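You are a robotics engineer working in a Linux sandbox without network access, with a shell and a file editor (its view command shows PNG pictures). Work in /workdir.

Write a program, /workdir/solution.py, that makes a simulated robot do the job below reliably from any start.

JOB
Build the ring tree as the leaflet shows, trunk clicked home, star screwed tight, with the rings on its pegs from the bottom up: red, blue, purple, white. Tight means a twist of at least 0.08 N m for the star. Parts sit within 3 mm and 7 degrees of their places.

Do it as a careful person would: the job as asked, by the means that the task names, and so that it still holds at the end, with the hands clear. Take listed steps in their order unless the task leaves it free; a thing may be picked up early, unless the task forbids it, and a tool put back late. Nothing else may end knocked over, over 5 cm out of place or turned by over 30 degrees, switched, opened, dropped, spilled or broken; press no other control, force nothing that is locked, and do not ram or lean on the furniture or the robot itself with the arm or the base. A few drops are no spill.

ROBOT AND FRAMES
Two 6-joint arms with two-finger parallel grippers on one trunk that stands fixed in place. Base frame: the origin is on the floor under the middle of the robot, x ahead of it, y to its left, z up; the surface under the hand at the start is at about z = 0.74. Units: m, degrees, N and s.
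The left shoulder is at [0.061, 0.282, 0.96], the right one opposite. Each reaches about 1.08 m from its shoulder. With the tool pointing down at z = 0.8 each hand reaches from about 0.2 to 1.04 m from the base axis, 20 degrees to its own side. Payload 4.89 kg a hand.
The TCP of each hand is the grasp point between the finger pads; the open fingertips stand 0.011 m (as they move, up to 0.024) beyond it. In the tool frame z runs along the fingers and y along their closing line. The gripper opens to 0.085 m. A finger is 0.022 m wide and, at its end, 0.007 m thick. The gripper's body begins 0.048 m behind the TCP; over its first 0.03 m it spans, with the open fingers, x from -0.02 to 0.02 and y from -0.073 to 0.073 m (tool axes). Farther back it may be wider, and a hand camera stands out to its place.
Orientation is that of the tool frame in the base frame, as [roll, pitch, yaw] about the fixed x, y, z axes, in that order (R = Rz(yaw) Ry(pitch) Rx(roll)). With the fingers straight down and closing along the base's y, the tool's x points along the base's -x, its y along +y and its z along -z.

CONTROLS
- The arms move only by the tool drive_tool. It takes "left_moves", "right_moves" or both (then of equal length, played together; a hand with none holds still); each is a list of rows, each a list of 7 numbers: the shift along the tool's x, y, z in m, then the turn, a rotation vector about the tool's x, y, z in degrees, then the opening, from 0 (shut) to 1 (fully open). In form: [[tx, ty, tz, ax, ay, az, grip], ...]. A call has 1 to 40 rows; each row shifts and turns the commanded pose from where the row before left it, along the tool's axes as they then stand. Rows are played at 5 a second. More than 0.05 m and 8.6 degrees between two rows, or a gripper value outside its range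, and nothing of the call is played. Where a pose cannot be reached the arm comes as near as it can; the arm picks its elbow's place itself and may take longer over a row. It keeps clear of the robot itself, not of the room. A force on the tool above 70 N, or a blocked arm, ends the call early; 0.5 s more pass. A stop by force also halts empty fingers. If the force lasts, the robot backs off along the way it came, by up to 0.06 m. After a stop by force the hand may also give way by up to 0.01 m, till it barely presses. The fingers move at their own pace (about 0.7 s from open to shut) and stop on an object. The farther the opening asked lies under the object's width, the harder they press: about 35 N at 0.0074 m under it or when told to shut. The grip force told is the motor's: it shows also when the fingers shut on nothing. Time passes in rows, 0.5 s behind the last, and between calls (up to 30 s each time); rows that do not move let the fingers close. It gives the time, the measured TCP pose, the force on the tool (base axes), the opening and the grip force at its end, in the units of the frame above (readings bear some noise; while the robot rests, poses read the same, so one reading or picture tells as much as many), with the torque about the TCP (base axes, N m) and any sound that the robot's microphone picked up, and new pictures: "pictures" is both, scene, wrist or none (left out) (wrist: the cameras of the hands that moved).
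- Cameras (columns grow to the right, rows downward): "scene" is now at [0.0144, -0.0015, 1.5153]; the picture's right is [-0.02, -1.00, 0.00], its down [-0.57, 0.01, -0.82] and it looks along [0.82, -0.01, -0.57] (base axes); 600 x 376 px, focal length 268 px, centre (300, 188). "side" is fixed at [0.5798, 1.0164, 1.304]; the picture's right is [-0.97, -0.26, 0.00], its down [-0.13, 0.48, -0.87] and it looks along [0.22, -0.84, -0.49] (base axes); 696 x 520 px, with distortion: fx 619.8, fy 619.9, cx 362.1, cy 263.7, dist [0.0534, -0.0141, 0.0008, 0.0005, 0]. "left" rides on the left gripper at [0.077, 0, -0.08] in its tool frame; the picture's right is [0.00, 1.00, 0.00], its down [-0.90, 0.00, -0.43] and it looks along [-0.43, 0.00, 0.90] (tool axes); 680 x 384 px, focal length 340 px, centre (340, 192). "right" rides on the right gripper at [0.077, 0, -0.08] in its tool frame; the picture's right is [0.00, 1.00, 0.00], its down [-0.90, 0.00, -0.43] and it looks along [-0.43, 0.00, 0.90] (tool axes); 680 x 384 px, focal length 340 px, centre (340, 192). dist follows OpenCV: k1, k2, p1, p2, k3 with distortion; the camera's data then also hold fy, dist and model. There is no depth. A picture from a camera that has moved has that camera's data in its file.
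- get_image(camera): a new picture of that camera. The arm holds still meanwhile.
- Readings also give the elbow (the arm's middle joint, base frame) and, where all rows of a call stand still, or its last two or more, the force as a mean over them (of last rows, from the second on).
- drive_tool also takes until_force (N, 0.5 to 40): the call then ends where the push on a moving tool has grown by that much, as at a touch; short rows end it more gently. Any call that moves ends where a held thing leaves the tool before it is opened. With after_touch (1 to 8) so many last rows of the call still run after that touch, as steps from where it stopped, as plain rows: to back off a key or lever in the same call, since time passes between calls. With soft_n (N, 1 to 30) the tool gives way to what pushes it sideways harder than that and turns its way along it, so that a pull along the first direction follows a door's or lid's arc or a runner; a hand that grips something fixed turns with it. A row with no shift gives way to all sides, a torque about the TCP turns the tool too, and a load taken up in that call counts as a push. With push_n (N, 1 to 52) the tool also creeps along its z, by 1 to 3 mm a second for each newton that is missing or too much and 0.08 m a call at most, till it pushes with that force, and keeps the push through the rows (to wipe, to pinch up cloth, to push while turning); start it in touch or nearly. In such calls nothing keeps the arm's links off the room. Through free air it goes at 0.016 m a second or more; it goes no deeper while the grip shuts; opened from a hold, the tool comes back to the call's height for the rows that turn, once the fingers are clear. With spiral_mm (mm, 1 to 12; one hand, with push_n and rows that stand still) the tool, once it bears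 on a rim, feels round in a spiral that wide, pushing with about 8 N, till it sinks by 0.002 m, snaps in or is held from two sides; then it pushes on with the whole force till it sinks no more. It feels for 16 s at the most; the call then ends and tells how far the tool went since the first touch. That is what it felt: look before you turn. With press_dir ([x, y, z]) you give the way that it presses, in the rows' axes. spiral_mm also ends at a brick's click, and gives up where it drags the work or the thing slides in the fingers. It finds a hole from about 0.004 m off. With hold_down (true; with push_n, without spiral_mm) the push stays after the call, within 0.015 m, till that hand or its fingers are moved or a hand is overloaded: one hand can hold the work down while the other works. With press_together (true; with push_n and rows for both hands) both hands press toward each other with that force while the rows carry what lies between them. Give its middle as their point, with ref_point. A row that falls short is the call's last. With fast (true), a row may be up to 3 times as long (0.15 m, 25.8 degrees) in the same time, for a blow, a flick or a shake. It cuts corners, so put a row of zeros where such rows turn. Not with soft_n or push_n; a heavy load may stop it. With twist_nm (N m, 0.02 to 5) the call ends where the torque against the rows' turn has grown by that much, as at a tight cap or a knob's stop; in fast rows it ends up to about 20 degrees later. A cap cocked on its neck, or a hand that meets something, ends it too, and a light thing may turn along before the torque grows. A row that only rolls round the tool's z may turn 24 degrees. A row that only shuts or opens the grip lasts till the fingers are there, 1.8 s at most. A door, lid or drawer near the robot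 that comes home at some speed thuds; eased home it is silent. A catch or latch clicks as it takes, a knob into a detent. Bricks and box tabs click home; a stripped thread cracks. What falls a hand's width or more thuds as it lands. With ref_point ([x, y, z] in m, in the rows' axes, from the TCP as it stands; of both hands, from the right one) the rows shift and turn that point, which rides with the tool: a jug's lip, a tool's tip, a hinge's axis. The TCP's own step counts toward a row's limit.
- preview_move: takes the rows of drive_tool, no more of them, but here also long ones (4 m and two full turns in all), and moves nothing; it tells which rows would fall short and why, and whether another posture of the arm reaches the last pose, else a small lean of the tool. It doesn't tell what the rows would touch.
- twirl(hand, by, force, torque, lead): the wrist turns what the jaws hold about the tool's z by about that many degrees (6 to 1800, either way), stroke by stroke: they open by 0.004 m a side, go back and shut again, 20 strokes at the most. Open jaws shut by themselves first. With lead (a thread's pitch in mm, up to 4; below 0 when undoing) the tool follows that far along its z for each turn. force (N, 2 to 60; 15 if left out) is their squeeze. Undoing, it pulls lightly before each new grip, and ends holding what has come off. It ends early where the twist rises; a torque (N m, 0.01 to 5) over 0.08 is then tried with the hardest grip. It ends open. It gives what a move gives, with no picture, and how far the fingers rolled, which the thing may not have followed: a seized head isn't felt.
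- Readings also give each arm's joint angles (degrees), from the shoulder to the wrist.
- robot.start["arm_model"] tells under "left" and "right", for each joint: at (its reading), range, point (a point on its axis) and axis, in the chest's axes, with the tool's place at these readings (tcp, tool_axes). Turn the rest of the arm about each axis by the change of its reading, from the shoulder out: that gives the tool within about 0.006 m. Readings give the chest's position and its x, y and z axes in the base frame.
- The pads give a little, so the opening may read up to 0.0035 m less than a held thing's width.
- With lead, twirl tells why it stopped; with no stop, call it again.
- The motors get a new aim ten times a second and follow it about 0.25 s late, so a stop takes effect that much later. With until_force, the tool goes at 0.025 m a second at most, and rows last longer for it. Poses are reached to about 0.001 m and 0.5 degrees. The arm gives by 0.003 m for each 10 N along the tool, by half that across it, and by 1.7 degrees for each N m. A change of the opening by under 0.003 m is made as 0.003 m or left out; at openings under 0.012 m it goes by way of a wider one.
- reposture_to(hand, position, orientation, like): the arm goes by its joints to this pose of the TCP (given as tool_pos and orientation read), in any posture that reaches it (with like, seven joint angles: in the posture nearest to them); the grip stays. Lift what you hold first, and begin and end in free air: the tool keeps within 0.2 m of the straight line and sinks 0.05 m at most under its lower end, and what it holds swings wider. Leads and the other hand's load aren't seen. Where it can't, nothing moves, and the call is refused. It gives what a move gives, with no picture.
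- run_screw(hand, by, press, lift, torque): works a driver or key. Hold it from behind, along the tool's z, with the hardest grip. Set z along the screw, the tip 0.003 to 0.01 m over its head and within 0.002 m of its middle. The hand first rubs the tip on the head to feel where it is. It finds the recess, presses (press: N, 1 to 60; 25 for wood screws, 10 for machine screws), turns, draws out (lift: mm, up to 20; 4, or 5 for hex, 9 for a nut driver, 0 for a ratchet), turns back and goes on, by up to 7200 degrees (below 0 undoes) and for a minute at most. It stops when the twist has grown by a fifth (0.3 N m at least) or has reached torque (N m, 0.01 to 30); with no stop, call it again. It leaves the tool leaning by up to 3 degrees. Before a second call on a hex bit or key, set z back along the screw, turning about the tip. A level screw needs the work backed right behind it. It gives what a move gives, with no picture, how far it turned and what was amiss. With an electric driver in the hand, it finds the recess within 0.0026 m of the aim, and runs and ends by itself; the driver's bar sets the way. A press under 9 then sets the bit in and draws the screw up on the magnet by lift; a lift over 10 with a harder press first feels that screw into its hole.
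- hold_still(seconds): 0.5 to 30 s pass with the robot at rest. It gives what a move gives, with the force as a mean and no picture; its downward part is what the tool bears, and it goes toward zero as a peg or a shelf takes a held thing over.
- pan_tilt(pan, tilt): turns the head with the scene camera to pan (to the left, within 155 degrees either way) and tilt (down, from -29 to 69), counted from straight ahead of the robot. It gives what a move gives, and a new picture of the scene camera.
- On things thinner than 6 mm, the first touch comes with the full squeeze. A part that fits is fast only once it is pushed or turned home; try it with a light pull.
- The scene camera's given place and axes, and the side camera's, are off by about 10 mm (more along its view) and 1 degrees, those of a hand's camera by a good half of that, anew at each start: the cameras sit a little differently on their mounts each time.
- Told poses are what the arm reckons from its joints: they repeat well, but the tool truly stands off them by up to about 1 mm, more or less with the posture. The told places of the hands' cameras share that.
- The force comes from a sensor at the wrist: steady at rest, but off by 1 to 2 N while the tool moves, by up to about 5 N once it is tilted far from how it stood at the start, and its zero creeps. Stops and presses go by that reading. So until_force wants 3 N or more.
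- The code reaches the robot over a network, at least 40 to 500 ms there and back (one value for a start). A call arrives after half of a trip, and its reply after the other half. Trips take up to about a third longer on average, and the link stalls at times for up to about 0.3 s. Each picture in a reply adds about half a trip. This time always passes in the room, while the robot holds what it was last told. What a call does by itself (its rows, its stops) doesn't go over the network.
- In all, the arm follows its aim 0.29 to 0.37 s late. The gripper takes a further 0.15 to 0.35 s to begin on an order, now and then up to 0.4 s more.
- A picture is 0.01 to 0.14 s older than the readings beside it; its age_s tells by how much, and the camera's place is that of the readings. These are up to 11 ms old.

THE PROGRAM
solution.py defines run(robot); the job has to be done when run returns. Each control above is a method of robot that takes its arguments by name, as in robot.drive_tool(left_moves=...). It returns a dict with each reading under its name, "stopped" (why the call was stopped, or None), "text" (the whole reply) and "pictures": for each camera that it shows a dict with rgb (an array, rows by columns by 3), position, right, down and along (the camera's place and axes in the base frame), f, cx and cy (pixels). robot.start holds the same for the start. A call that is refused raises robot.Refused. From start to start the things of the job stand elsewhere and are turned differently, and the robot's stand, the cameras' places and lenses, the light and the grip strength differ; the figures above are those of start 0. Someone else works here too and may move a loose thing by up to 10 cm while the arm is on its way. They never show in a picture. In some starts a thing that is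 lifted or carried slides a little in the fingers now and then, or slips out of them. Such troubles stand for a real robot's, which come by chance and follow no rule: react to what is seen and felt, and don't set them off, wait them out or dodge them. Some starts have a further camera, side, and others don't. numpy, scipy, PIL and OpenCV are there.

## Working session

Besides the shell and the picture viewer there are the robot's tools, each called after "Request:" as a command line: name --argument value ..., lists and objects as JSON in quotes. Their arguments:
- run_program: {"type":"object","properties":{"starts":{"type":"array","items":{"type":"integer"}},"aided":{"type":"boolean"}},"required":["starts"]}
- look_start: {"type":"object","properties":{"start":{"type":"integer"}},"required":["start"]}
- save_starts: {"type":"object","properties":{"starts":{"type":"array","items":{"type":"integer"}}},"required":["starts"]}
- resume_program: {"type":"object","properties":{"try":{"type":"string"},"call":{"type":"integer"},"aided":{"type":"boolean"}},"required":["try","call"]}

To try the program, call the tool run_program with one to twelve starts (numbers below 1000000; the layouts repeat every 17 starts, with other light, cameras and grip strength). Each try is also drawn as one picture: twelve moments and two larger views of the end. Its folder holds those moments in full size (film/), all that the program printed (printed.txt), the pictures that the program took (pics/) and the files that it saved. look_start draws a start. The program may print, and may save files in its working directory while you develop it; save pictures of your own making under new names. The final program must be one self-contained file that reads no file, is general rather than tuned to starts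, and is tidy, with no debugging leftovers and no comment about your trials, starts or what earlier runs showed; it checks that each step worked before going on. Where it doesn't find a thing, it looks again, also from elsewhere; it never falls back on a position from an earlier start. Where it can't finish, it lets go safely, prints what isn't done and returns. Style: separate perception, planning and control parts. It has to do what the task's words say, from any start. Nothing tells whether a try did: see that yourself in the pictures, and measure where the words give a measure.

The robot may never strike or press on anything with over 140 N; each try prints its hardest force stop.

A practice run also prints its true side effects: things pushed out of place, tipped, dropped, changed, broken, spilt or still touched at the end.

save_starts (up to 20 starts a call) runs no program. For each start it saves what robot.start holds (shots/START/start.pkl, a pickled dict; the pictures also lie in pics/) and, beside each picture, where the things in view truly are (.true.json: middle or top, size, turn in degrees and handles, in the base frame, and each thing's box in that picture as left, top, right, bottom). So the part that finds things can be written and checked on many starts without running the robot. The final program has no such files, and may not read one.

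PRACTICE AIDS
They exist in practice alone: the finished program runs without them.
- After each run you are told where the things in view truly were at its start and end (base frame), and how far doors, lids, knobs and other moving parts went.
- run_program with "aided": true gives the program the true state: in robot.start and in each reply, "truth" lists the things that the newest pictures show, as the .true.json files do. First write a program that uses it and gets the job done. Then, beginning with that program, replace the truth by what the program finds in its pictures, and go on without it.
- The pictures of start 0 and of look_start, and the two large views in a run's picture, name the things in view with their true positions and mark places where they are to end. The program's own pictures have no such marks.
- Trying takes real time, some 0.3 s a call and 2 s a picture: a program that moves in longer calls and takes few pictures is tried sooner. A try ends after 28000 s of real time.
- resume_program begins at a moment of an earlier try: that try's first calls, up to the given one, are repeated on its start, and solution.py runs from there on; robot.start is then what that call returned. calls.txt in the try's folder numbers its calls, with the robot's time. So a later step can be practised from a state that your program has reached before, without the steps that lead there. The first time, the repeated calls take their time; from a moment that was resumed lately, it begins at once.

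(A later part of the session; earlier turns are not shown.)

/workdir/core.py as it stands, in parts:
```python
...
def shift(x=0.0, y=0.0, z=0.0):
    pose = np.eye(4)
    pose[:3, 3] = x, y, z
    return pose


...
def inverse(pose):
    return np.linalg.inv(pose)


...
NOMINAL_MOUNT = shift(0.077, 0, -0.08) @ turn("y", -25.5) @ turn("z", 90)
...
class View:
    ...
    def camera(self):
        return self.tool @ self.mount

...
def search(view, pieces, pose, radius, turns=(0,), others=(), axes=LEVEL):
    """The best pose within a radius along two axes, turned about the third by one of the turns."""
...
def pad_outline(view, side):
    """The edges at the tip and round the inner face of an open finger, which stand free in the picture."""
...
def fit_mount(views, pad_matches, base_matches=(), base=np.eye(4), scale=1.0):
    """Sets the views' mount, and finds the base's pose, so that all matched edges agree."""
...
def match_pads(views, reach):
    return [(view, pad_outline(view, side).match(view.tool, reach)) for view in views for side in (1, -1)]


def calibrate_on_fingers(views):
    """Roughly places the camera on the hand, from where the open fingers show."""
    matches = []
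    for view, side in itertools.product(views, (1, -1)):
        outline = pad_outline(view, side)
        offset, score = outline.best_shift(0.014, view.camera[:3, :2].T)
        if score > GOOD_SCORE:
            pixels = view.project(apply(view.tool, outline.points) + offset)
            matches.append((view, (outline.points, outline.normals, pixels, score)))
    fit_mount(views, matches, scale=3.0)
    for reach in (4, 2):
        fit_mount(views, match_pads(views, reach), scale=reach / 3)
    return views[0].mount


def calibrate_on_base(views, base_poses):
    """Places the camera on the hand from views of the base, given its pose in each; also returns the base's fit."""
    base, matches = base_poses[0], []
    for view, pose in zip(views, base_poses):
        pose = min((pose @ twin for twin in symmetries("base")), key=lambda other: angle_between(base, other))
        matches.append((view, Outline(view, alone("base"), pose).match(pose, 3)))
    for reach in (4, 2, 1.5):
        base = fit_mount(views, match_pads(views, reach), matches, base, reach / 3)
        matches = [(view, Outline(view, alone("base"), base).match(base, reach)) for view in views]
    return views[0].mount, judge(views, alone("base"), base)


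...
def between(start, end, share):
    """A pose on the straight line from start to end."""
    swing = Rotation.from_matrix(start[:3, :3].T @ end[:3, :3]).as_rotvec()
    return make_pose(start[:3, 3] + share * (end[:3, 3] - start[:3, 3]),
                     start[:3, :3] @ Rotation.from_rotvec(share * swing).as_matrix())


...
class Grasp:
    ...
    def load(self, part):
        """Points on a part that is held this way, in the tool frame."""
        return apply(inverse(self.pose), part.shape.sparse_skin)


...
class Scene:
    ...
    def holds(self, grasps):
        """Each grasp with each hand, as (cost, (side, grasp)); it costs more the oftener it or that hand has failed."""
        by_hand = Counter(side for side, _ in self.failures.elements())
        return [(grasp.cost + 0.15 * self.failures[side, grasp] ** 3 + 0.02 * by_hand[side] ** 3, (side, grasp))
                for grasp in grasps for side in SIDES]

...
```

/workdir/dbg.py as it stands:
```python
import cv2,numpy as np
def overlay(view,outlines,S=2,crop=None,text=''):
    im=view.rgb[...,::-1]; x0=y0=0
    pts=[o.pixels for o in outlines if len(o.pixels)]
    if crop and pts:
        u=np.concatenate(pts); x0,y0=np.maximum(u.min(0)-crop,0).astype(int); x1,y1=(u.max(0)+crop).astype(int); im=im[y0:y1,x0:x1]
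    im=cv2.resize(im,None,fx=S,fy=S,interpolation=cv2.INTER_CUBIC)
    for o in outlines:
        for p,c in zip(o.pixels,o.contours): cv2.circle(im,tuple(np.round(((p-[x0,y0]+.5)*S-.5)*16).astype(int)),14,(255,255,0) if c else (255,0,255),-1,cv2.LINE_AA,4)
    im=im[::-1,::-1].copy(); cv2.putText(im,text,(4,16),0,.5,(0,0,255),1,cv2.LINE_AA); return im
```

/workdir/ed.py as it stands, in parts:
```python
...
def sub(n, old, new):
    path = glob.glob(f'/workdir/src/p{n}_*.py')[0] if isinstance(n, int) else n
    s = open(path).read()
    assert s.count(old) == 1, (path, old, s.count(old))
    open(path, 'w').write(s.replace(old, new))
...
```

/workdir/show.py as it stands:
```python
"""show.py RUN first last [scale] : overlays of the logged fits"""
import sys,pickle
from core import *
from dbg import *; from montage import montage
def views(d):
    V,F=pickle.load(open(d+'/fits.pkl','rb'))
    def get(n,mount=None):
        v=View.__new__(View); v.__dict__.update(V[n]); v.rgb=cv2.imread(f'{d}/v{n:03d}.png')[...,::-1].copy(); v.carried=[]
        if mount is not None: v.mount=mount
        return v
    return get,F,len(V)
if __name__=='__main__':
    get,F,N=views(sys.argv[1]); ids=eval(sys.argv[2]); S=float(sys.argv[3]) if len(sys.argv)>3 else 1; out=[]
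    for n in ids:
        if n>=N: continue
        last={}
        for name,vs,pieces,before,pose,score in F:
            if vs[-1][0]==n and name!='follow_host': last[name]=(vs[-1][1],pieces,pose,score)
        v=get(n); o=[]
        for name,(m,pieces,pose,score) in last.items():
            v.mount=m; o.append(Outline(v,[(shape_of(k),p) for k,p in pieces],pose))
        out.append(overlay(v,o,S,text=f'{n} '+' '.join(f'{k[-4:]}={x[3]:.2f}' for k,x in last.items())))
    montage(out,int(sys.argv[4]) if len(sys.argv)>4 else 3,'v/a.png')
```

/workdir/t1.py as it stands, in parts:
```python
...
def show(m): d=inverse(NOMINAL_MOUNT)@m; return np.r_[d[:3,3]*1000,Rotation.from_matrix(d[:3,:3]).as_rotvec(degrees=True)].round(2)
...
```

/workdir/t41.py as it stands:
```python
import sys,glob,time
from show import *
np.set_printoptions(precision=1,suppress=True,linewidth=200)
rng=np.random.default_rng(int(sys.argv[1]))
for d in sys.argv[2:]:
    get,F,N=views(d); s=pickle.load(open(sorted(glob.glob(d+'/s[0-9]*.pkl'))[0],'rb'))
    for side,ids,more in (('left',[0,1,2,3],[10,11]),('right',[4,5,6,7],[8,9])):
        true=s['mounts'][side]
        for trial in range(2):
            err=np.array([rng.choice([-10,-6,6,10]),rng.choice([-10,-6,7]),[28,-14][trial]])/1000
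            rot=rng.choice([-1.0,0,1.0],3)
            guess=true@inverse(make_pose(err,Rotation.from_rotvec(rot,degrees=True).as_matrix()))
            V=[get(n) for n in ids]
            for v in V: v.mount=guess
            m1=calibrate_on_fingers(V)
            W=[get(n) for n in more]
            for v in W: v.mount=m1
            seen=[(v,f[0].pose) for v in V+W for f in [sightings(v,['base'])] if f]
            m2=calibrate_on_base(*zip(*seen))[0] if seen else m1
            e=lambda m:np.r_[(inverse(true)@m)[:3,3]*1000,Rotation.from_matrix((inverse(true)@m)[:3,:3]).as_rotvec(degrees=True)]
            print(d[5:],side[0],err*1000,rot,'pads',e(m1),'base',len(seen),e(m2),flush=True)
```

```bash
cd /workdir && sed -n 92,290p src/p2_perception.py
```

```text
        warm = ramp(red, -0.1, 0.05) * ramp(red + 0.5 * blue, 0.65, 0.4)
        maps = {"green": ramp(-red, 0.11, 0.3) * ramp(blue, 0.2, 0.0),
                "red": ramp(red + 0.5 * blue, 0.45, 0.8),
                "brown": ramp(light, 0.68, 0.48) * ramp(red, 0.9, 0.6) * ramp(red, -0.2, -0.05),
                "wood": warm * ramp(red - blue, 0.2, 0.5),
                "gold": warm * ramp(-blue, 0.15, 0.55),
                "dark": ramp(light, 0.65, 0.4) * ramp(np.abs(red) + np.abs(blue), 0.6, 0.35)}
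        return {name: values.astype(np.float32) for name, values in maps.items()}

    def trace(self, pixels, things):
        """Depth, paint and index of the nearest of the (shape, pose) things at each pixel."""
        rays = self.rays(pixels).astype(np.float32)
        low, high = rays[:, :2].min(axis=0), rays[:, :2].max(axis=0)
        depth, paint, index = np.full(len(rays), np.inf), np.full(len(rays), "", "U8"), np.full(len(rays), -1)
        to_camera = inverse(self.camera)
        for number, (shape, pose) in enumerate(things):
            corners = apply(to_camera @ pose, shape.triangles)
            flat = corners[..., :2] / np.maximum(corners[..., 2:], 1e-3)
            normals = np.cross(corners[:, 1] - corners[:, 0], corners[:, 2] - corners[:, 0])
            offsets = np.sum(normals * corners[:, 0], axis=1)
            keep = np.flatnonzero((offsets < 0) & np.all((flat.max(axis=1) > low) & (flat.min(axis=1) < high), axis=1))
            if not len(keep):
                continue
            inside = np.ones((len(rays), len(keep)), bool)
            for k in range(3):
                inside &= rays @ np.cross(corners[keep, k - 1], corners[keep, k]).T.astype(np.float32) <= 0
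            ray, face = np.nonzero(inside)
            face = keep[face]
            reach = offsets[face] / np.minimum(np.sum(rays[ray] * normals[face], axis=1), -1e-15)
            order = [k for k in np.argsort(-reach) if reach[k] < depth[ray[k]]]
            depth[ray[order]], paint[ray[order]], index[ray[order]] = reach[order], shape.paints[face[order]], number
        return depth, paint, index


class Outline:
    """The edges that some rigidly joined pieces should show in a view, and the paints beside them."""

    GAP = 2.0

    def __init__(self, view, pieces, pose, others=(), with_hand=True, most=350):
        self.view, self.pose = view, pose
        eye = apply(inverse(pose), view.camera[:3, 3])
        points, tangents, contours = [], [], []
        for shape, place in pieces:
            sight = apply(inverse(place), eye) - shape.points
            a, b = np.sum(sight * shape.normal_a, axis=1) > 0, np.sum(sight * shape.normal_b, axis=1) > 0
            shown = (a ^ b) | (a & b & shape.creases)
            points.append(apply(place, shape.points[shown]))
            tangents.append(shape.tangents[shown] @ place[:3, :3].T)
            contours.append((a ^ b)[shown])
        points, tangents, contours = map(np.concatenate, (points, tangents, contours))
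        total = len(points)
        keep = np.flatnonzero(view.contains(view.project(apply(pose, points)), 5))
        in_frame = len(keep) / total
        keep = keep[np.linspace(0, len(keep) - 1, min(len(keep), most)).astype(int)]
        self.points, self.contours, self.share = points[keep], contours[keep], 0.0
        self.pixels = view.project(apply(pose, self.points))
        along = view.project(apply(pose, self.points + 1e-4 * tangents[keep])) - self.pixels
        self.normals = along[:, ::-1] * (-1, 1) / np.maximum(np.linalg.norm(along, axis=1, keepdims=True), 1e-9)
        self.paints = np.full((2, len(keep)), "", "U8")
        if len(keep):
            things = [(shape, pose @ place) for shape, place in pieces] + list(others)
            self._drop_hidden(pose, things + view.riders * with_hand, len(pieces))
            self.share *= in_frame

    def _drop_hidden(self, pose, things, own):
        probes = np.concatenate([self.pixels + step * self.normals for step in (self.GAP, -self.GAP, 0.3, -0.3)])
        depth, paint, index = (values.reshape(4, -1) for values in self.view.trace(probes, things))
        nearer = depth < apply(inverse(self.view.camera) @ pose, self.points)[:, 2] - 0.002
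        covered = (nearer[:2] & (index[:2] >= own)).any(axis=0)
        shown = ~covered & ~(nearer[2] & nearer[3])
        self.share = 1 - covered.mean()
        self.paints = paint[:2]
        self.keep(shown)

    def keep(self, chosen):
        self.points, self.pixels, self.normals, self.contours = (
            values[chosen] for values in (self.points, self.pixels, self.normals, self.contours))
        self.paints = self.paints[:, chosen]

    def scores(self, shifts=np.zeros((1, 3)), gap=GAP):
        """How well the paints change across the edges as they should, for each shift of the edges' points."""
        total, count = np.zeros(shifts.shape[-2]), 0
        pixels = self.view.project(apply(self.pose, self.points)[:, None] + shifts)
        for name, likeness in self.view.likeness.items():
            sides = (self.paints[0] == name).astype(int) - (self.paints[1] == name)
            if sides.any():
                at, step = pixels[sides != 0], (gap * sides[:, None] * self.normals)[sides != 0][:, None]
                total += np.sum(sample(likeness, at + step) - sample(likeness, at - step), axis=0)
                count += np.count_nonzero(sides)
        return total / max(count, 15)

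    def best_shift(self, radius, axes=LEVEL):
        """The best shift within the radius along two axes, and its score."""
        best, step = np.zeros(3), min(0.003, max(0.0004, radius / 12))
        for reach, spacing in ((radius, step), (step, step / 4)):
            steps = np.arange(-round(reach / spacing), round(reach / spacing) + 1) * spacing
            shifts = best + np.stack(np.meshgrid(steps, steps), axis=-1).reshape(-1, 2) @ axes
            scores = self.scores(shifts)
            chosen = np.argmax(scores - 0.03 * np.linalg.norm(shifts, axis=1) / radius)
            best = shifts[chosen]
        return best, float(scores[chosen])

    def _agreement(self, lines):
        """For places along each edge's normal, whether the paints change there the way they should."""
        agreement = np.where(self.paints[0] == self.paints[1], 0.5, 1.0)[:, None] * np.ones(lines.shape[1])
        for name, likeness in self.view.likeness.items():
            sides = (self.paints[0] == name).astype(int) - (self.paints[1] == name)
            if sides.any():
                at, gap = lines[sides != 0], (1.2 * sides[:, None] * self.normals)[sides != 0][:, None]
                agreement[sides != 0] *= 0.05 + ramp(sample(likeness, at + gap) - sample(likeness, at - gap), -0.1, 0.3)
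        return agreement

    def match(self, pose, reach):
        """Seeks the sharpest change of colour across each edge: (points, normals, pixels, weights)."""
        view = self.view
        pixels = view.project(apply(pose, self.points))
        if not len(pixels):
            return self.points, self.normals, pixels, np.zeros(0)
        offsets = np.arange(-reach - 1, reach + 1.01, 0.25)
        lines = pixels[:, None] + offsets[:, None] * self.normals[:, None]
        along = self.normals[:, None, ::-1] * (-1, 1)
        colours = sum(sample(view.smooth, lines + k * along) for k in (-1, 0, 1)) / 3
        change = np.linalg.norm(colours[:, 6:] - colours[:, :-6], axis=2)
        offsets = offsets[3:-3]
        peaks = (change[:, 1:-1] >= change[:, :-2]) & (change[:, 1:-1] > change[:, 2:])
        nearness = np.exp(-0.5 * (offsets[1:-1] / (0.8 * reach)) ** 2)
        agreement = self._agreement(lines[:, 4:-4])
        merit = peaks * change[:, 1:-1] * nearness * agreement
        rows, best = np.arange(len(pixels)), merit.argmax(axis=1) + 1
        before, peak, after = (change[rows, best + k] for k in (-1, 0, 1))
        found = offsets[best] + 0.125 * (before - after) / np.minimum(before - 2 * peak + after, -1e-6)
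        weights = peaks.any(axis=1) * ramp(peak, 5, 25) * agreement[rows, best - 1] * np.where(self.contours, 1, 0.3)
        good = weights > 0
        return self.points[good], self.normals[good], (pixels + found[:, None] * self.normals)[good], weights[good]

    def snugness(self):
        """The share of the edges that lie right on a change of colour."""
        points, _, pixels, weights = self.match(self.pose, 2)
        misses = np.linalg.norm(self.view.project(apply(self.pose, points)) - pixels, axis=1)
        return weights @ np.exp(-0.5 * (misses / 0.8) ** 2) / max(10, np.where(self.contours, 1, 0.3).sum())


@dataclass
class Fit:
    pose: np.ndarray
    score: float
    share: float
    edges: int = 0
    snug: float = 0.0

    @property
    def good(self):
        return self.score >= GOOD_SCORE

    @property
    def merit(self):
        return self.score + self.snug


def alone(kind):
    return [(shape_of(kind), np.eye(4))]


def as_things(parts):
    return [(part.shape, part.pose) for part in parts]


def centre_of(pieces):
    shape, place = pieces[0]
    return apply(place, (shape.low + shape.high) / 2)


def refine(views, pieces, pose, slack, others=(), axes=np.eye(4), reaches=(3, 2, 1.5), prior=None):
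    """Moves the pieces until their edges lie on those in the views.

    slack holds the pose near the prior (by default the given pose), along and about the given axes.
    """
    prior = pose if prior is None else prior
    pivot = make_pose(apply(prior, centre_of(pieces)), axes[:3, :3])
    local = inverse(pivot) @ prior
    start = inverse(pivot) @ pose @ inverse(local)
    step = np.r_[start[:3, 3], Rotation.from_matrix(start[:3, :3]).as_rotvec()]
    for stage, reach in enumerate(reaches):
        if stage in (0, len(reaches) - 1):
            outlines = [Outline(view, pieces, pose, others) for view in views]
        matches = [outline.match(pose, reach) for outline in outlines]
        weights = np.concatenate([match[3] * 60 / max(60, len(match[3])) for match in matches])

        def misses(values):
            moved = pivot @ twist(values) @ local
            return np.concatenate([np.sum((view.project(apply(moved, points)) - pixels) * normals, axis=1)
                                   for view, (points, normals, pixels, _) in zip(views, matches)])

        slopes = np.stack([(misses(step + 1e-5 * axis) - misses(step)) / 1e-5 for axis in np.eye(6)], axis=1)
        stiffness = 0.7 ** 2 / np.minimum(slack, [0.03] * 3 + [0.5] * 3) ** 2
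        for _ in range(4):
            errors = misses(step)
            trust = weights / (1 + (errors / (0.35 * reach)) ** 2)
```

```bash
cd /workdir && python3 - <<'E'
from ed import *
between(2,"def calibrate_on_fingers(views):","def calibrate_on_base",'''def calibrate_on_fingers(views):
    """Roughly places the camera on the hand, from where the open fingers show."""
    moves = np.mgrid[-0.015:0.015:0.001, -0.015:0.015:0.001, -0.021:0.037:0.003].reshape(3, -1).T
    scores = sum(pad_outline(view, side).scores(-moves @ view.camera[:3, :3].T, gap=3.0)
                 for view in views for side in (1, -1))
    mount = views[0].mount @ shift(*moves[np.argmax(scores)])
    for view in views:
        view.mount = mount
    for reach in (4, 3, 2):
        fit_mount(views, match_pads(views, reach), scale=reach / 3)
    return views[0].mount


''')
sub(4,'''as (cost, (side, grasp)); it costs more the oftener it or that hand has failed."""''','''as (cost, (side, grasp)); failures of it and of that hand add to its cost."""''')
E
grep -n -A16 "^def calibrate_on_fingers" src/p2_perception.py; ./build.sh; awk 'length>120' core.py
(python3 t41.py 0 runs/035_start12{0,1,2,3} > /tmp/a.txt &) ; time python3 t41.py 1 runs/035_start12{5,6,7} runs/035_start118 > /tmp/b.txt; sleep 8; cat /tmp/a.txt /tmp/b.txt
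```

```text
773:def calibrate_on_fingers(views):
774-    """Roughly places the camera on the hand, from where the open fingers show."""
775-    moves = np.mgrid[-0.015:0.015:0.001, -0.015:0.015:0.001, -0.021:0.037:0.003].reshape(3, -1).T
776-    scores = sum(pad_outline(view, side).scores(-moves @ view.camera[:3, :3].T, gap=3.0)
777-                 for view in views for side in (1, -1))
778-    mount = views[0].mount @ shift(*moves[np.argmax(scores)])
779-    for view in views:
780-        view.mount = mount
781-    for reach in (4, 3, 2):
782-        fit_mount(views, match_pads(views, reach), scale=reach / 3)
783-    return views[0].mount
784-
785-
786-def calibrate_on_base(views, base_poses):
787-    """Places the camera on the hand from views of the base, given its pose in each; also returns the base's fit."""
788-    base, matches = base_poses[0], []
789-    for view, pose in zip(views, base_poses):
035_start120 l [10. -6. 28.] [ 0. -1. -1.] pads [ 0.4 -0.4  0.2 -0.2 -0.2  0. ] base 5 [-0. -0. -0. -0.  0. -0.]
035_start120 l [-10. -10. -14.] [-1. -1.  1.] pads [ 0.4 -0.3  0.1 -0.2 -0.2  0. ] base 5 [-0. -0.  0. -0.  0. -0.]
035_start120 r [ 6.  7. 28.] [0. 0. 1.] pads [ 0.2  0.3 -0.   0.1 -0.1  0.1] base 4 [-0.  0.  0.  0.  0. -0.]
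035_start120 r [  6.  -6. -14.] [0. 0. 1.] pads [ 0.2  0.3 -0.   0.1 -0.1  0.1] base 4 [-0.  0.  0.  0.  0. -0.]
035_start121 l [-6.  7. 28.] [ 1. -1.  0.] pads [ 0.2 -0.3  0.1 -0.2 -0.1  0. ] base 4 [-0.  0. -0.  0.  0.  0.]
035_start121 l [ 10.  -6. -14.] [-1.  1.  1.] pads [ 0.1 -0.2  0.1 -0.1 -0.1  0. ] base 4 [-0.  0. -0.  0.  0.  0.]
035_start121 r [ 10. -10.  28.] [-1.  1. -1.] pads [ 0.2  0.1 -0.   0.1 -0.1  0. ] base 4 [-0. -0. -0. -0.  0. -0.]
035_start121 r [  6. -10. -14.] [-1.  0.  0.] pads [ 0.2  0.2 -0.1  0.1 -0.1  0. ] base 4 [ 0. -0.  0. -0. -0.  0.]
035_start122 l [ -6. -10.  28.] [-1. -1. -1.] pads [ 0.1 -0.3  0.2 -0.2 -0.   0. ] base 5 [0. 0. 0. 0. 0. 0.]
035_start122 l [  6.  -6. -14.] [ 0. -1.  0.] pads [ 0.1 -0.4  0.2 -0.2 -0.   0. ] base 5 [ 0. -0.  0.  0. -0. -0.]
035_start122 r [10. -6. 28.] [0. 1. 1.] pads [-0.1 -0.1  0.1 -0.   0.   0. ] base 3 [-0. -0.  0. -0.  0. -0.]
035_start122 r [ 10.  -6. -14.] [1. 1. 0.] pads [-0.1  0.1  0.   0.   0.1  0. ] base 3 [-0. -0.  0. -0.  0. -0.]
035_start123 l [10.  7. 28.] [1. 0. 1.] pads [-0.2 -0.2  0.1 -0.1  0.  -0.1] base 5 [-0.  0. -0.  0.  0. -0.]
035_start123 l [-10.  -6. -14.] [1. 1. 0.] pads [-0.1 -0.3  0.2 -0.2  0.  -0.1] base 5 [-0.  0.  0. -0. -0. -0.]
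035_start123 r [ -6. -10.  28.] [0. 0. 1.] pads [-0.1  0.3 -0.1  0.1  0.1  0. ] base 4 [-0.  0. -0.  0.  0.  0.]
035_start123 r [ 10. -10. -14.] [1. 0. 0.] pads [-0.1  0.4 -0.1  0.2  0.1  0. ] base 4 [ 0.  0. -0.  0.  0.  0.]
035_start125 l [-6. -6. 28.] [ 1.  1. -1.] pads [-0.1 -0.4  0.2 -0.2  0.  -0. ] base 5 [-0.  0. -0.  0.  0. -0.]
035_start125 l [-10.   7. -14.] [ 1. -1. -1.] pads [ 0.  -0.4  0.2 -0.2 -0.  -0. ] base 5 [-0. -0.  0.  0.  0. -0.]
035_start125 r [10. -6. 28.] [-1.  1. -1.] pads [ 0.1  0.1  0.   0.  -0.   0. ] base 3 [ 0.  0.  0.  0. -0. -0.]
035_start125 r [ -6.  -6. -14.] [ 0. -1. -1.] pads [ 0.1  0.2 -0.   0.1 -0.   0. ] base 3 [-0. -0.  0. -0.  0.  0.]
035_start126 l [10.  7. 28.] [1. 0. 1.] pads [ 0.5  0.3  0.1  0.1 -0.2  0.1] base 3 [ 0. -0.  0. -0. -0.  0.]
035_start126 l [ -6.  -6. -14.] [ 1. -1. -1.] pads [ 0.5  0.1  0.2  0.  -0.2  0.1] base 3 [ 0. -0. -0. -0. -0.  0.]
035_start126 r [-10.  -6.  28.] [ 1. -1.  0.] pads [ 0.2 -0.5  0.1 -0.2 -0.1 -0. ] base 5 [ 0. -0. -0.  0. -0.  0.]
035_start126 r [ -6.   7. -14.] [-1.  0. -1.] pads [ 0.2 -0.4  0.1 -0.2 -0.1 -0. ] base 5 [ 0. -0.  0.  0. -0.  0.]
035_start127 l [-10.   7.  28.] [-1. -1.  0.] pads [ 0.5  0.5 -0.1  0.3 -0.2 -0. ] base 5 [-0. -0. -0.  0.  0. -0.]
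035_start127 l [ -6. -10. -14.] [1. 1. 1.] pads [ 0.5  0.4 -0.1  0.2 -0.2 -0. ] base 5 [-0.  0. -0.  0. -0. -0.]
035_start127 r [-10.   7.  28.] [-1.  0.  1.] pads [-0.1 -0.4  0.2 -0.2  0.  -0. ] base 3 [-0. -0.  0. -0. -0. -0.]
035_start127 r [ -6.   7. -14.] [-1. -1.  1.] pads [-0.1 -0.4  0.2 -0.2  0.  -0. ] base 3 [ 0.  0.  0. -0. -0.  0.]
035_start118 l [-6. -6. 28.] [-1. -1.  0.] pads [-0.1  0.1 -0.   0.1  0.1  0. ] base 5 [-0.  0. -0.  0.  0.  0.]
035_start118 l [  6.  -6. -14.] [1. 0. 0.] pads [-0.1  0.1 -0.   0.1  0.1  0. ] base 5 [-0.  0. -0.  0.  0.  0.]
035_start118 r [10.  7. 28.] [ 0. -1.  1.] pads [-0.6  0.2  0.1  0.1  0.2 -0. ] base 3 [ 0. -0.  0.  0. -0.  0.]
035_start118 r [  6.   7. -14.] [ 0.  0. -1.] pads [-0.6  0.1  0.1  0.   0.3 -0. ] base 3 [-0. -0.  0. -0.  0.  0.]
real	1m22.240s
user	1m20.150s
sys	0m0.446s
```

```bash
cd /workdir && cat > t42.py <<'E'
import sys,glob,time
from show import *
np.set_printoptions(precision=1,suppress=True,linewidth=200)
worst=0
for d in sys.argv[1:]:
    f=sorted(glob.glob(d+'/s[0-9]*.pkl'))
    if not f: continue
    get,F,N=views(d); s=pickle.load(open(f[0],'rb'))
    for side,ids in (('left',[0,1,2,3]),('right',[4,5,6,7])):
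        true=s['mounts'][side]; V=[get(n) for n in ids]
        for v in V: v.mount=NOMINAL_MOUNT
        m=calibrate_on_fingers(V)
        e=np.r_[(inverse(true)@m)[:3,3]*1000,Rotation.from_matrix((inverse(true)@m)[:3,:3]).as_rotvec(degrees=True)]
        if np.abs(e[:3]).max()>0.8: print(d,side,e)
print('done')
E
(python3 t42.py runs/02[789]_* > /tmp/a.txt &); python3 t42.py runs/03[125]_* > /tmp/b.txt; sleep 3; cat /tmp/a.txt /tmp/b.txt; grep -nE "TROUBLE|PICK|HUNT|DRAG" runs/035_start123/log.txt | cut -c1-170 | sed -n 14,26p; grep -nE "TROUBLE|PICK|HUNT|DRAG" runs/035_start124/log.txt | cut -c1-170 | sed -n 1,26p
```

```text
runs/027_start46 left [ 0.1  0.8 -0.2  0.4 -0.  -0. ]
runs/028_start52 left [ 0.2 -1.   0.4 -0.5 -0.1  0. ]
runs/028_start53 left [-0.1  0.9 -0.2  0.5  0.  -0.1]
runs/029_start68 right [-0.2  1.2 -0.2  0.6  0.1 -0. ]
done
runs/035_start116 left [ 0.3  0.9 -0.1  0.4 -0.1  0.1]
done
233: 688.1 PICK blue ring [0.887 0.031] right tilt 15 cam low at [-0.004  0.     0.028] cost 0.3 to long bough call 259
253: 731.2 PICK blue ring [ 0.949 -0.08 ] right tilt 28 cam low at [-0.005  0.     0.029] cost 0.5 to long bough call 274
273: 766.9 PICK bead [ 0.593 -0.118] left tilt 40 cam low at [-0.008  0.     0.031] cost 0.7 to trunk call 288
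293: 822.3 PICK medium bough [0.564 0.19 ] right tilt 15 cam low at [-0.029  0.     0.028] cost 0.7 to trunk call 305
317: 890.5 PICK purple ring [0.586 0.074] left tilt 0 cam low at [-0.     0.     0.026] cost 0.1 to medium bough call 333
337: 930.3 PICK purple ring [ 0.672 -0.25 ] left tilt 15 cam low at [-0.004  0.     0.028] cost 0.3 to medium bough call 348
345: 944.6 TROUBLE the fingers missed the purple ring
360: 994.4 HUNT ['ring'] at [ 0.682 -0.246  0.756] v [117, 118, 119] ('ring', array([ 0.683, -0.248,  0.745]), 'lean 0') None
362: 994.4 PICK purple ring [ 0.683 -0.248] left tilt 15 cam low at [-0.004  0.     0.028] cost 0.5 to medium bough call 378
370:1023.0 TROUBLE the fingers missed the purple ring
385:1072.4 HUNT ['ring'] at [ 0.685 -0.256  0.756] v [130, 131, 132] ('ring', array([ 0.687, -0.257,  0.745]), 'lean 0') None
387:1072.4 PICK purple ring [ 0.687 -0.257] left tilt 28 cam low at [-0.005  0.     0.029] cost 0.6 to medium bough call 409
407:1123.1 PICK bead [ 0.738 -0.235] right tilt 40 cam low at [-0.008  0.     0.031] cost 0.7 to trunk call 424
18:  99.0 PICK trunk [ 0.557 -0.123] left tilt 45 cam low at [-0.02 -0.    0.1 ] cost 0.5 to base call 34
44: 167.2 PICK bead [0.73  0.068] right tilt 40 cam low at [-0.008  0.     0.031] cost 0.7 to trunk call 59
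68: 226.8 PICK longest bough [0.693 0.511] left tilt 28 cam low at [-0.031  0.     0.028] cost 1.2 to trunk call 79
95: 300.1 PICK red ring [0.629 0.179] left tilt 0 cam low at [-0.     0.     0.026] cost 0.0 to longest bough call 110
115: 332.5 PICK red ring [0.66  0.119] left tilt 0 cam low at [-0.     0.     0.026] cost 0.0 to longest bough call 124
135: 361.9 PICK bead [0.573 0.187] right tilt 40 cam low at [-0.008  0.     0.031] cost 0.7 to trunk call 138
143: 387.2 TROUBLE a move of the right hand was stopped: stopped in row 8 (right hand): the held thing left the tool; the commanded pose is now the measured one
159: 437.1 HUNT ['bead'] at [0.74  0.361 0.759] v [55, 56, 57] ('bead', array([0.742, 0.36 , 0.751]), 'lean 0') None
164: 457.5 PICK bead [0.742 0.36 ] left tilt 40 cam low at [-0.008  0.     0.031] cost 0.8 to trunk call 179
170: 472.4 TROUBLE the bead isn't between the fingers
185: 519.5 HUNT ['bead'] at [0.74  0.361 0.758] v [71, 72, 73] ('bead', array([0.741, 0.36 , 0.751]), 'lean 0') None
190: 540.3 PICK bead [0.741 0.36 ] left tilt 40 cam low at [-0.008  0.     0.031] cost 1.0 to trunk call 216
196: 556.9 TROUBLE the bead isn't between the fingers
211: 604.3 HUNT ['bead'] at [0.741 0.361 0.758] v [87, 88, 89] ('bead', array([0.742, 0.36 , 0.751]), 'lean 0') None
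216: 624.5 PICK bead [0.742 0.36 ] left tilt 47 cam low at [-0.008  0.     0.03 ] cost 1.2 to trunk call 253
237: 677.8 PICK long bough [0.945 0.408] left tilt 15 cam low at [-0.044  0.     0.028] cost 3.2 to trunk call 271
259: 745.7 PICK blue ring [ 0.626 -0.235] left tilt 0 cam low at [-0.     0.     0.026] cost 0.0 to long bough call 302
283: 784.1 PICK blue ring [0.932 0.134] left tilt 42 cam low at [-0.008  0.     0.027] cost 1.5 to long bough call 318
289: 796.4 TROUBLE the blue ring isn't between the fingers
304: 848.4 HUNT ['ring'] at [0.876 0.119 0.751] v [119, 120, 121] ('ring', array([0.874, 0.119, 0.744]), 'lean 0') None
308: 863.3 PICK blue ring [0.874 0.119] left tilt 15 cam high at [-0.004  0.     0.028] cost 1.3 to long bough call 351
328: 895.3 PICK bead [0.802 0.017] right tilt 40 cam low at [-0.008  0.     0.031] cost 0.7 to trunk call 365
348: 948.0 PICK medium bough [0.599 0.341] left tilt 0 cam low at [-0.04   0.     0.026] cost 0.8 to trunk call 382
369:1010.7 PICK purple ring [0.617 0.036] left tilt 0 cam low at [-0.     0.     0.026] cost 0.1 to medium bough call 409
393:1044.4 PICK purple ring [ 0.827 -0.069] left tilt 15 cam low at [-0.004  0.     0.028] cost 0.3 to medium bough call 425
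413:1078.2 PICK bead [ 0.614 -0.014] right tilt 40 cam low at [-0.008  0.     0.031] cost 0.7 to trunk call 439
```

```bash
cd /workdir && sed -n 337,346p runs/035_start123/log.txt | cut -c1-200; sed -n 356,371p runs/035_start123/log.txt | cut -c1-200; sed -n 387,395p runs/035_start123/log.txt | cut -c1-200; echo; sed -n 157,171p runs/035_start124/log.txt | cut -c1-200;  sed -n 216,224p runs/035_start124/log.txt | cut -c1-200; grep -n -B1 -A22 "^def presence" src/p2_perception.py;  grep -n -A22 "^def is_gone" src/p2_perception.py
```

```text
 930.3 PICK purple ring [ 0.672 -0.25 ] left tilt 15 cam low at [-0.004  0.     0.028] cost 0.3 to medium bough call 348
 935.8    look l v107 call 350 d(mm)=[ 0.3 -0.2 -0. ] r=[-0.1 -0.1 -0. ] re [ 0.8 -1.   0.7] w 0.0413
 935.8    locate ring v [107] sc 0.88 sn 0.66 n 124 d(mm)=[-2.4  1.  -0.1] r=[-0. -0. -0.]
 940.6    play l 11 {'until_force': 6.0} stop: None off [-0.5  0.1  0.3] z 0.0287 F [0.1 1.2 0. ] Tz -0.040 j6 -6 w 0.0413 
 940.6    look l v108 call 352 d(mm)=[-0.3  0.1  0.1] r=[-0.1 -0.1  0. ] re [ 0.6 -1.   0.9] w 0.0413
 940.6    presence ring v108 0.93 [ 0.   0.  13.1  0.4]
 942.9    play l 2 {} stop: row 2 (left hand): the held thing left the tool off [ 0.3 -0.4  4. ] z 0.0325 F [0.3 0.8 1.2] Tz -0.060 j6 -6 w 0.0132 
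 944.6    play l 2 {} stop: None off [-0.1  0.3 -0.9] z 0.0316 F [-0.1  0.5  0.6] Tz -0.040 j6 -6 w 0.0413 
 944.6 TROUBLE the fingers missed the purple ring
 946.8 SURVEY call 355 doubted ['purple ring']
 986.4    look r v117 call 374 d(mm)=[-0.9 -0.5 -0.3] r=[-0.1  0.3 -0.4] re [-0.9 -1.3 -0.8] w 0.0853
 990.0    look r v118 call 376 d(mm)=[ 0.2 -0.1  0.5] r=[ 0.  -0.3  0. ] re [-0.8 -1.  -0.7] w 0.0853
 994.4    look r v119 call 378 d(mm)=[ 0.3  0.6 -0.4] r=[0.2 0.4 0. ] re [-0.9 -1.1 -0.7] w 0.0853
 994.4    stray ring sc 0.69 sn 0.57 share 1.00
 994.4 HUNT ['ring'] at [ 0.682 -0.246  0.756] v [117, 118, 119] ('ring', array([ 0.683, -0.248,  0.745]), 'lean 0') None
 994.4 SURVEYED missing {}
 994.4 PICK purple ring [ 0.683 -0.248] left tilt 15 cam low at [-0.004  0.     0.028] cost 0.5 to medium bough call 378
1012.5    look l v120 call 381 d(mm)=[-0.  -0.7  1.8] r=[-0.1 -0.1 -0. ] re [ 1.2 -0.8  0.7] w 0.0413
1012.5    locate ring v [120] sc 0.84 sn 0.61 n 123 d(mm)=[-2.6  0.7 -0.1] r=[-0. -0. -0.]
1017.4    play l 11 {'until_force': 6.0} stop: None off [ 0.3 -0.   0.1] z 0.0285 F [0.7 0.6 0.4] Tz -0.040 j6 2 w 0.0413 
1017.4    look l v121 call 383 d(mm)=[ 0.4 -0.   0.3] r=[-0.1 -0.1 -0. ] re [ 1.  -0.7  0.5] w 0.0413
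1017.4    presence ring v121 0.83 [ 0.   0.  13.6  0. ]
1020.7    play l 2 {} stop: None off [ 0.3 -0.4  3.5] z 0.0322 F [-1.3  1.8  7.3] Tz -0.050 j6 2 w 0.0132 
1023.0    play l 2 {} stop: None off [ 0.4 -0.3  3.9] z 0.0326 F [0.3 0.6 0.4] Tz -0.050 j6 2 w 0.0413 
1023.0 TROUBLE the fingers missed the purple ring
1025.3 SURVEY call 386 doubted ['purple ring']
1072.4 PICK purple ring [ 0.687 -0.257] left tilt 28 cam low at [-0.005  0.     0.029] cost 0.6 to medium bough call 409
1091.1    look l v133 call 412 d(mm)=[-1.1  0.3  0. ] r=[ 0.2 -0.  -0.1] re [ 0.7 -0.9  0.7] w 0.0416
1091.1    locate ring v [133] sc 0.83 sn 0.65 n 119 d(mm)=[-3.   0.5 -0.1] r=[-0. -0. -0.]
1095.9    play l 11 {'until_force': 6.0} stop: None off [ 1.2 -0.4  0.5] z 0.0291 F [-0.2  0.7  0.3] Tz -0.050 j6 9 w 0.0416 
1095.9    look l v134 call 414 d(mm)=[ 1.  -0.5  0.5] r=[ 0.2 -0.  -0.1] re [ 0.9 -0.8  0.7] w 0.0416
1095.9    presence ring v134 0.82 [ 0.   0.  16.7  0. ]
1098.3    play l 2 {} stop: None off [-0.2  0.1  1.6] z 0.0307 F [0.2 0.2 1.9] Tz -0.040 j6 9 w 0.0232 
1107.9    look l v135 call 418 d(mm)=[-0.2  0.3 -0.4] r=[0.1 0.  0.1] re [ 1.1 -1.1  1. ] w 0.0232
1107.9    follow_load ring v [135] sc 0.84 sn 0.58 n 91 d(mm)=[ 0.4 -1.3 -1.7] r=[3.5 1.  0. ]

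 437.1    look l v57 call 172 d(mm)=[0.5 1.3 0.1] r=[ 0.2 -0.1 -0.1] re [ 0.  -0.   1.2] w 0.0853
 437.1    stray bead sc 0.85 sn 0.65 share 1.00
 437.1 HUNT ['bead'] at [0.74  0.361 0.759] v [55, 56, 57] ('bead', array([0.742, 0.36 , 0.751]), 'lean 0') None
 450.2    look r v58 call 175 d(mm)=[-0.   0.3 -0.1] r=[ 0.1  0.2 -0.3] re [ 1.   1.1 -0.9] w 0.0853
 453.4    look r v59 call 177 d(mm)=[ 0.7 -0.  -0.3] r=[-0. -0. -0.] re [ 1.1  1.2 -0.7] w 0.0853
 457.5    look r v60 call 179 d(mm)=[-1.1  0.1 -0.2] r=[ 0.2 -0.3  0.2] re [ 1.3  1.1 -0.6] w 0.0853
 457.5 SURVEYED missing {}
 457.5 PICK bead [0.742 0.36 ] left tilt 40 cam low at [-0.008  0.     0.031] cost 0.8 to trunk call 179
 468.1    look l v61 call 182 d(mm)=[-0.1 -0.9 -0.6] r=[-0.1  0.1 -0.2] re [-0.9 -0.3  1.9] w 0.0504
 468.1    locate bead v [61] sc 0.47 sn 0.36 n 96 d(mm)=[-0.3  2.1  1.3] r=[ 0. -0. -0.]
 472.4    play l 11 {'until_force': 6.0} stop: None off [ 0.6 -0.8 -0.1] z 0.0307 F [ 0.8 -1.9  3.2] Tz 0.050 j6 -84 w 0.0504 
 472.4    look l v62 call 184 d(mm)=[ 0.4 -0.9 -0.2] r=[-0.1  0.1 -0.2] re [-0.7 -0.2  2. ] w 0.0504
 472.4    presence bead v62 0.24 
 472.4 TROUBLE the bead isn't between the fingers
 474.8 SURVEY call 185 doubted ['bead']
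 624.5 PICK bead [0.742 0.36 ] left tilt 47 cam low at [-0.008  0.     0.03 ] cost 1.2 to trunk call 253
 635.9    look l v93 call 256 d(mm)=[ 0.9 -0.3 -0.5] r=[0.1 0.  0. ] re [-0.7  0.2  1.7] w 0.0504
 635.9    locate bead v [93] sc 0.36 sn 0.29 n 97 d(mm)=[-0.6  2.3  1.4] r=[-0. -0. -0.]
 640.2    play l 11 {'until_force': 6.0} stop: None off [-0.3  0.5 -0. ] z 0.0298 F [ 0.5 -2.6  3.5] Tz 0.100 j6 -95 w 0.0504 
 640.2    look l v94 call 258 d(mm)=[-0.6  0.8 -0.3] r=[0.1 0.1 0. ] re [-0.4 -0.1  2. ] w 0.0504
 640.2    presence bead v94 0.55 
 642.1    play l 2 {} stop: None off [-0.1  0.1  0.1] z 0.0296 F [ 0.5 -2.4  3.8] Tz 0.080 j6 -95 w 0.0319 
 649.1    look l v95 call 262 d(mm)=[0.1 0.7 0.7] r=[-0.4 -0.  -0.2] re [-0.5  0.1  2. ] w 0.0319
 649.1    follow_load bead v [95] sc 0.70 sn 0.67 n 90 d(mm)=[ 2.7 -0.4 -2.2] r=[ 0.2  1.  -0. ]
370-
371:def presence(view, kind, pose, others=()):
372-    """How well a view bears out that a part is at this pose, give or take a little."""
373-    return search(view, alone(kind), pose, 0.0015, (0,), others, view.camera[:3, :2].T).score
374-
375-
376-# ---- finding loose parts
377-
378-def blobs(view, paint, height, least_area):
379-    """Patches of a paint, each as its points on a level plane at that height over the table."""
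380-    mask = cv2.morphologyEx((view.likeness[paint] > 0.5).astype(np.uint8), cv2.MORPH_CLOSE, np.ones((3, 3)))
381-    count, labels, stats, _ = cv2.connectedComponentsWithStats(mask)
382-    for label in range(1, count):
383-        if stats[label, cv2.CC_STAT_AREA] < 8:
384-            continue
385-        points = view.on_plane(np.argwhere(labels == label)[:, ::-1].astype(float), TABLE_Z + height)
386-        sight = np.median(points, axis=0) - view.camera[:3, 3]
387-        reach = np.linalg.norm(sight)
388-        if reach < 0.75 and len(points) * (reach / view.focal) ** 2 > least_area and -sight[2] > 0.35 * reach:
389-            yield points[:, :2]
390-
391-
392-def spread(points):
393-    """Middle, bearing, length and width of the smallest rectangle round the points."""
531:def is_gone(view, part, others=()):
532-    """Whether a view ought to show a part and doesn't."""
533-    in_sight = len(Outline(view, alone(part.kind), part.pose, others).points) >= 20
534-    return in_sight and presence(view, part.kind, part.pose, others) < 0.6 * GOOD_SCORE
535-
536-
537-def name_colours(rings, colours):
538-    """Shares the colours out among the rings, as their votes fit best."""
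539-    if rings:
540-        votes = np.array([ring.colour_votes / (ring.colour_votes.sum() + 1) for ring in rings])
541-        rows, columns = linear_sum_assignment(-votes[:, [RING_COLOURS.index(colour) for colour in colours]])
542-        for row, column in zip(rows, columns):
543-            rings[row].colour = colours[column]
544-
545-
546-def find_leaflet(views, parts):
547-    """The frame at the middle of the leaflet's lower edge: the nearest long dark line behind the parts."""
548-    step = 0.003
549-    xs = np.arange(np.median([part.middle[0] for part in parts]), 1.25, step)
550-    ys = np.arange(*ROOM_Y, 3 * step)
551-    grid = np.dstack([*np.meshgrid(xs, ys, indexing="ij"), np.full((len(xs), len(ys)), TABLE_Z)])
552-    lines = np.zeros(grid.shape[:2], np.float32)
553-    for view in views:
```

```bash
cd /workdir && cat > t43.py <<'E'
import glob,re,numpy as np
rows=[]
for d in sorted(glob.glob('runs/0[23][1257891]_*')):
    if d<'runs/027': continue
    L=open(d+'/log.txt').read().split('\n')
    for i,l in enumerate(L):
        if ' PICK ' in l:
            for j in range(i+1,min(i+9,len(L))):
                if 'TROUBLE' in L[j]: break
                m=re.search(r'play . 2 \{\} stop: (.*) off \[([^]]*)\] z (\S+) F \[([^]]*)\].* w (\S+)',L[j])
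                if m:
                    loc=[x for x in L[i:j] if 'locate' in x]
                    rows.append((d[5:],l[7:95],np.array(m[2].split(),float),float(m[3]),np.array(m[4].split(),float),float(m[5]),re.search(r'd\(mm\)=(\[[^]]*\])',loc[0])[1] if loc else '')); break
print(len(rows), sum('ring' in r[1] for r in rows))
for r in rows:
    if r[2][2]>1.2: print(*r)
z=np.array([r[2][2] for r in rows if 'ring' in r[1]]); print(np.percentile(z,[1,10,50,90,99]))
E
python3 t43.py | cut -c1-220; python3 show.py runs/035_start123 "[107,108,120,121,134,135]" 1 3 | tail -1
```

```text
1429 526
028_start59 PICK white ring [0.72  0.128] left tilt 15 cam low at [-0.004  0.     0.028] cost 0.3 to [ 0.7 -0.3  4.5] 0.0347 [0.6 1.7 9.1] 0.0108 [-1.9 -0.7  0.1]
035_start123 PICK purple ring [ 0.672 -0.25 ] left tilt 15 cam low at [-0.004  0.     0.028] cost 0.3 [ 0.3 -0.4  4. ] 0.0325 [0.3 0.8 1.2] 0.0132 [-2.4  1.  -0.1]
035_start123 PICK purple ring [ 0.683 -0.248] left tilt 15 cam low at [-0.004  0.     0.028] cost 0.5 [ 0.3 -0.4  3.5] 0.0322 [-1.3  1.8  7.3] 0.0132 [-2.6  0.7 -0.1]
035_start123 PICK purple ring [ 0.687 -0.257] left tilt 28 cam low at [-0.005  0.     0.029] cost 0.6 [-0.2  0.1  1.6] 0.0307 [0.2 0.2 1.9] 0.0232 [-3.   0.5 -0.1]
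035_start127 PICK bead [ 0.824 -0.085] right tilt 40 cam low at [-0.008  0.     0.031] cost 2.7 to tr [ 0.  -0.2  1.6] 0.0244 [0.4 0.7 5.9] 0.0295 [0.2 0.1 0.8]
[-0.875  0.     0.1    0.2    0.8  ]
```

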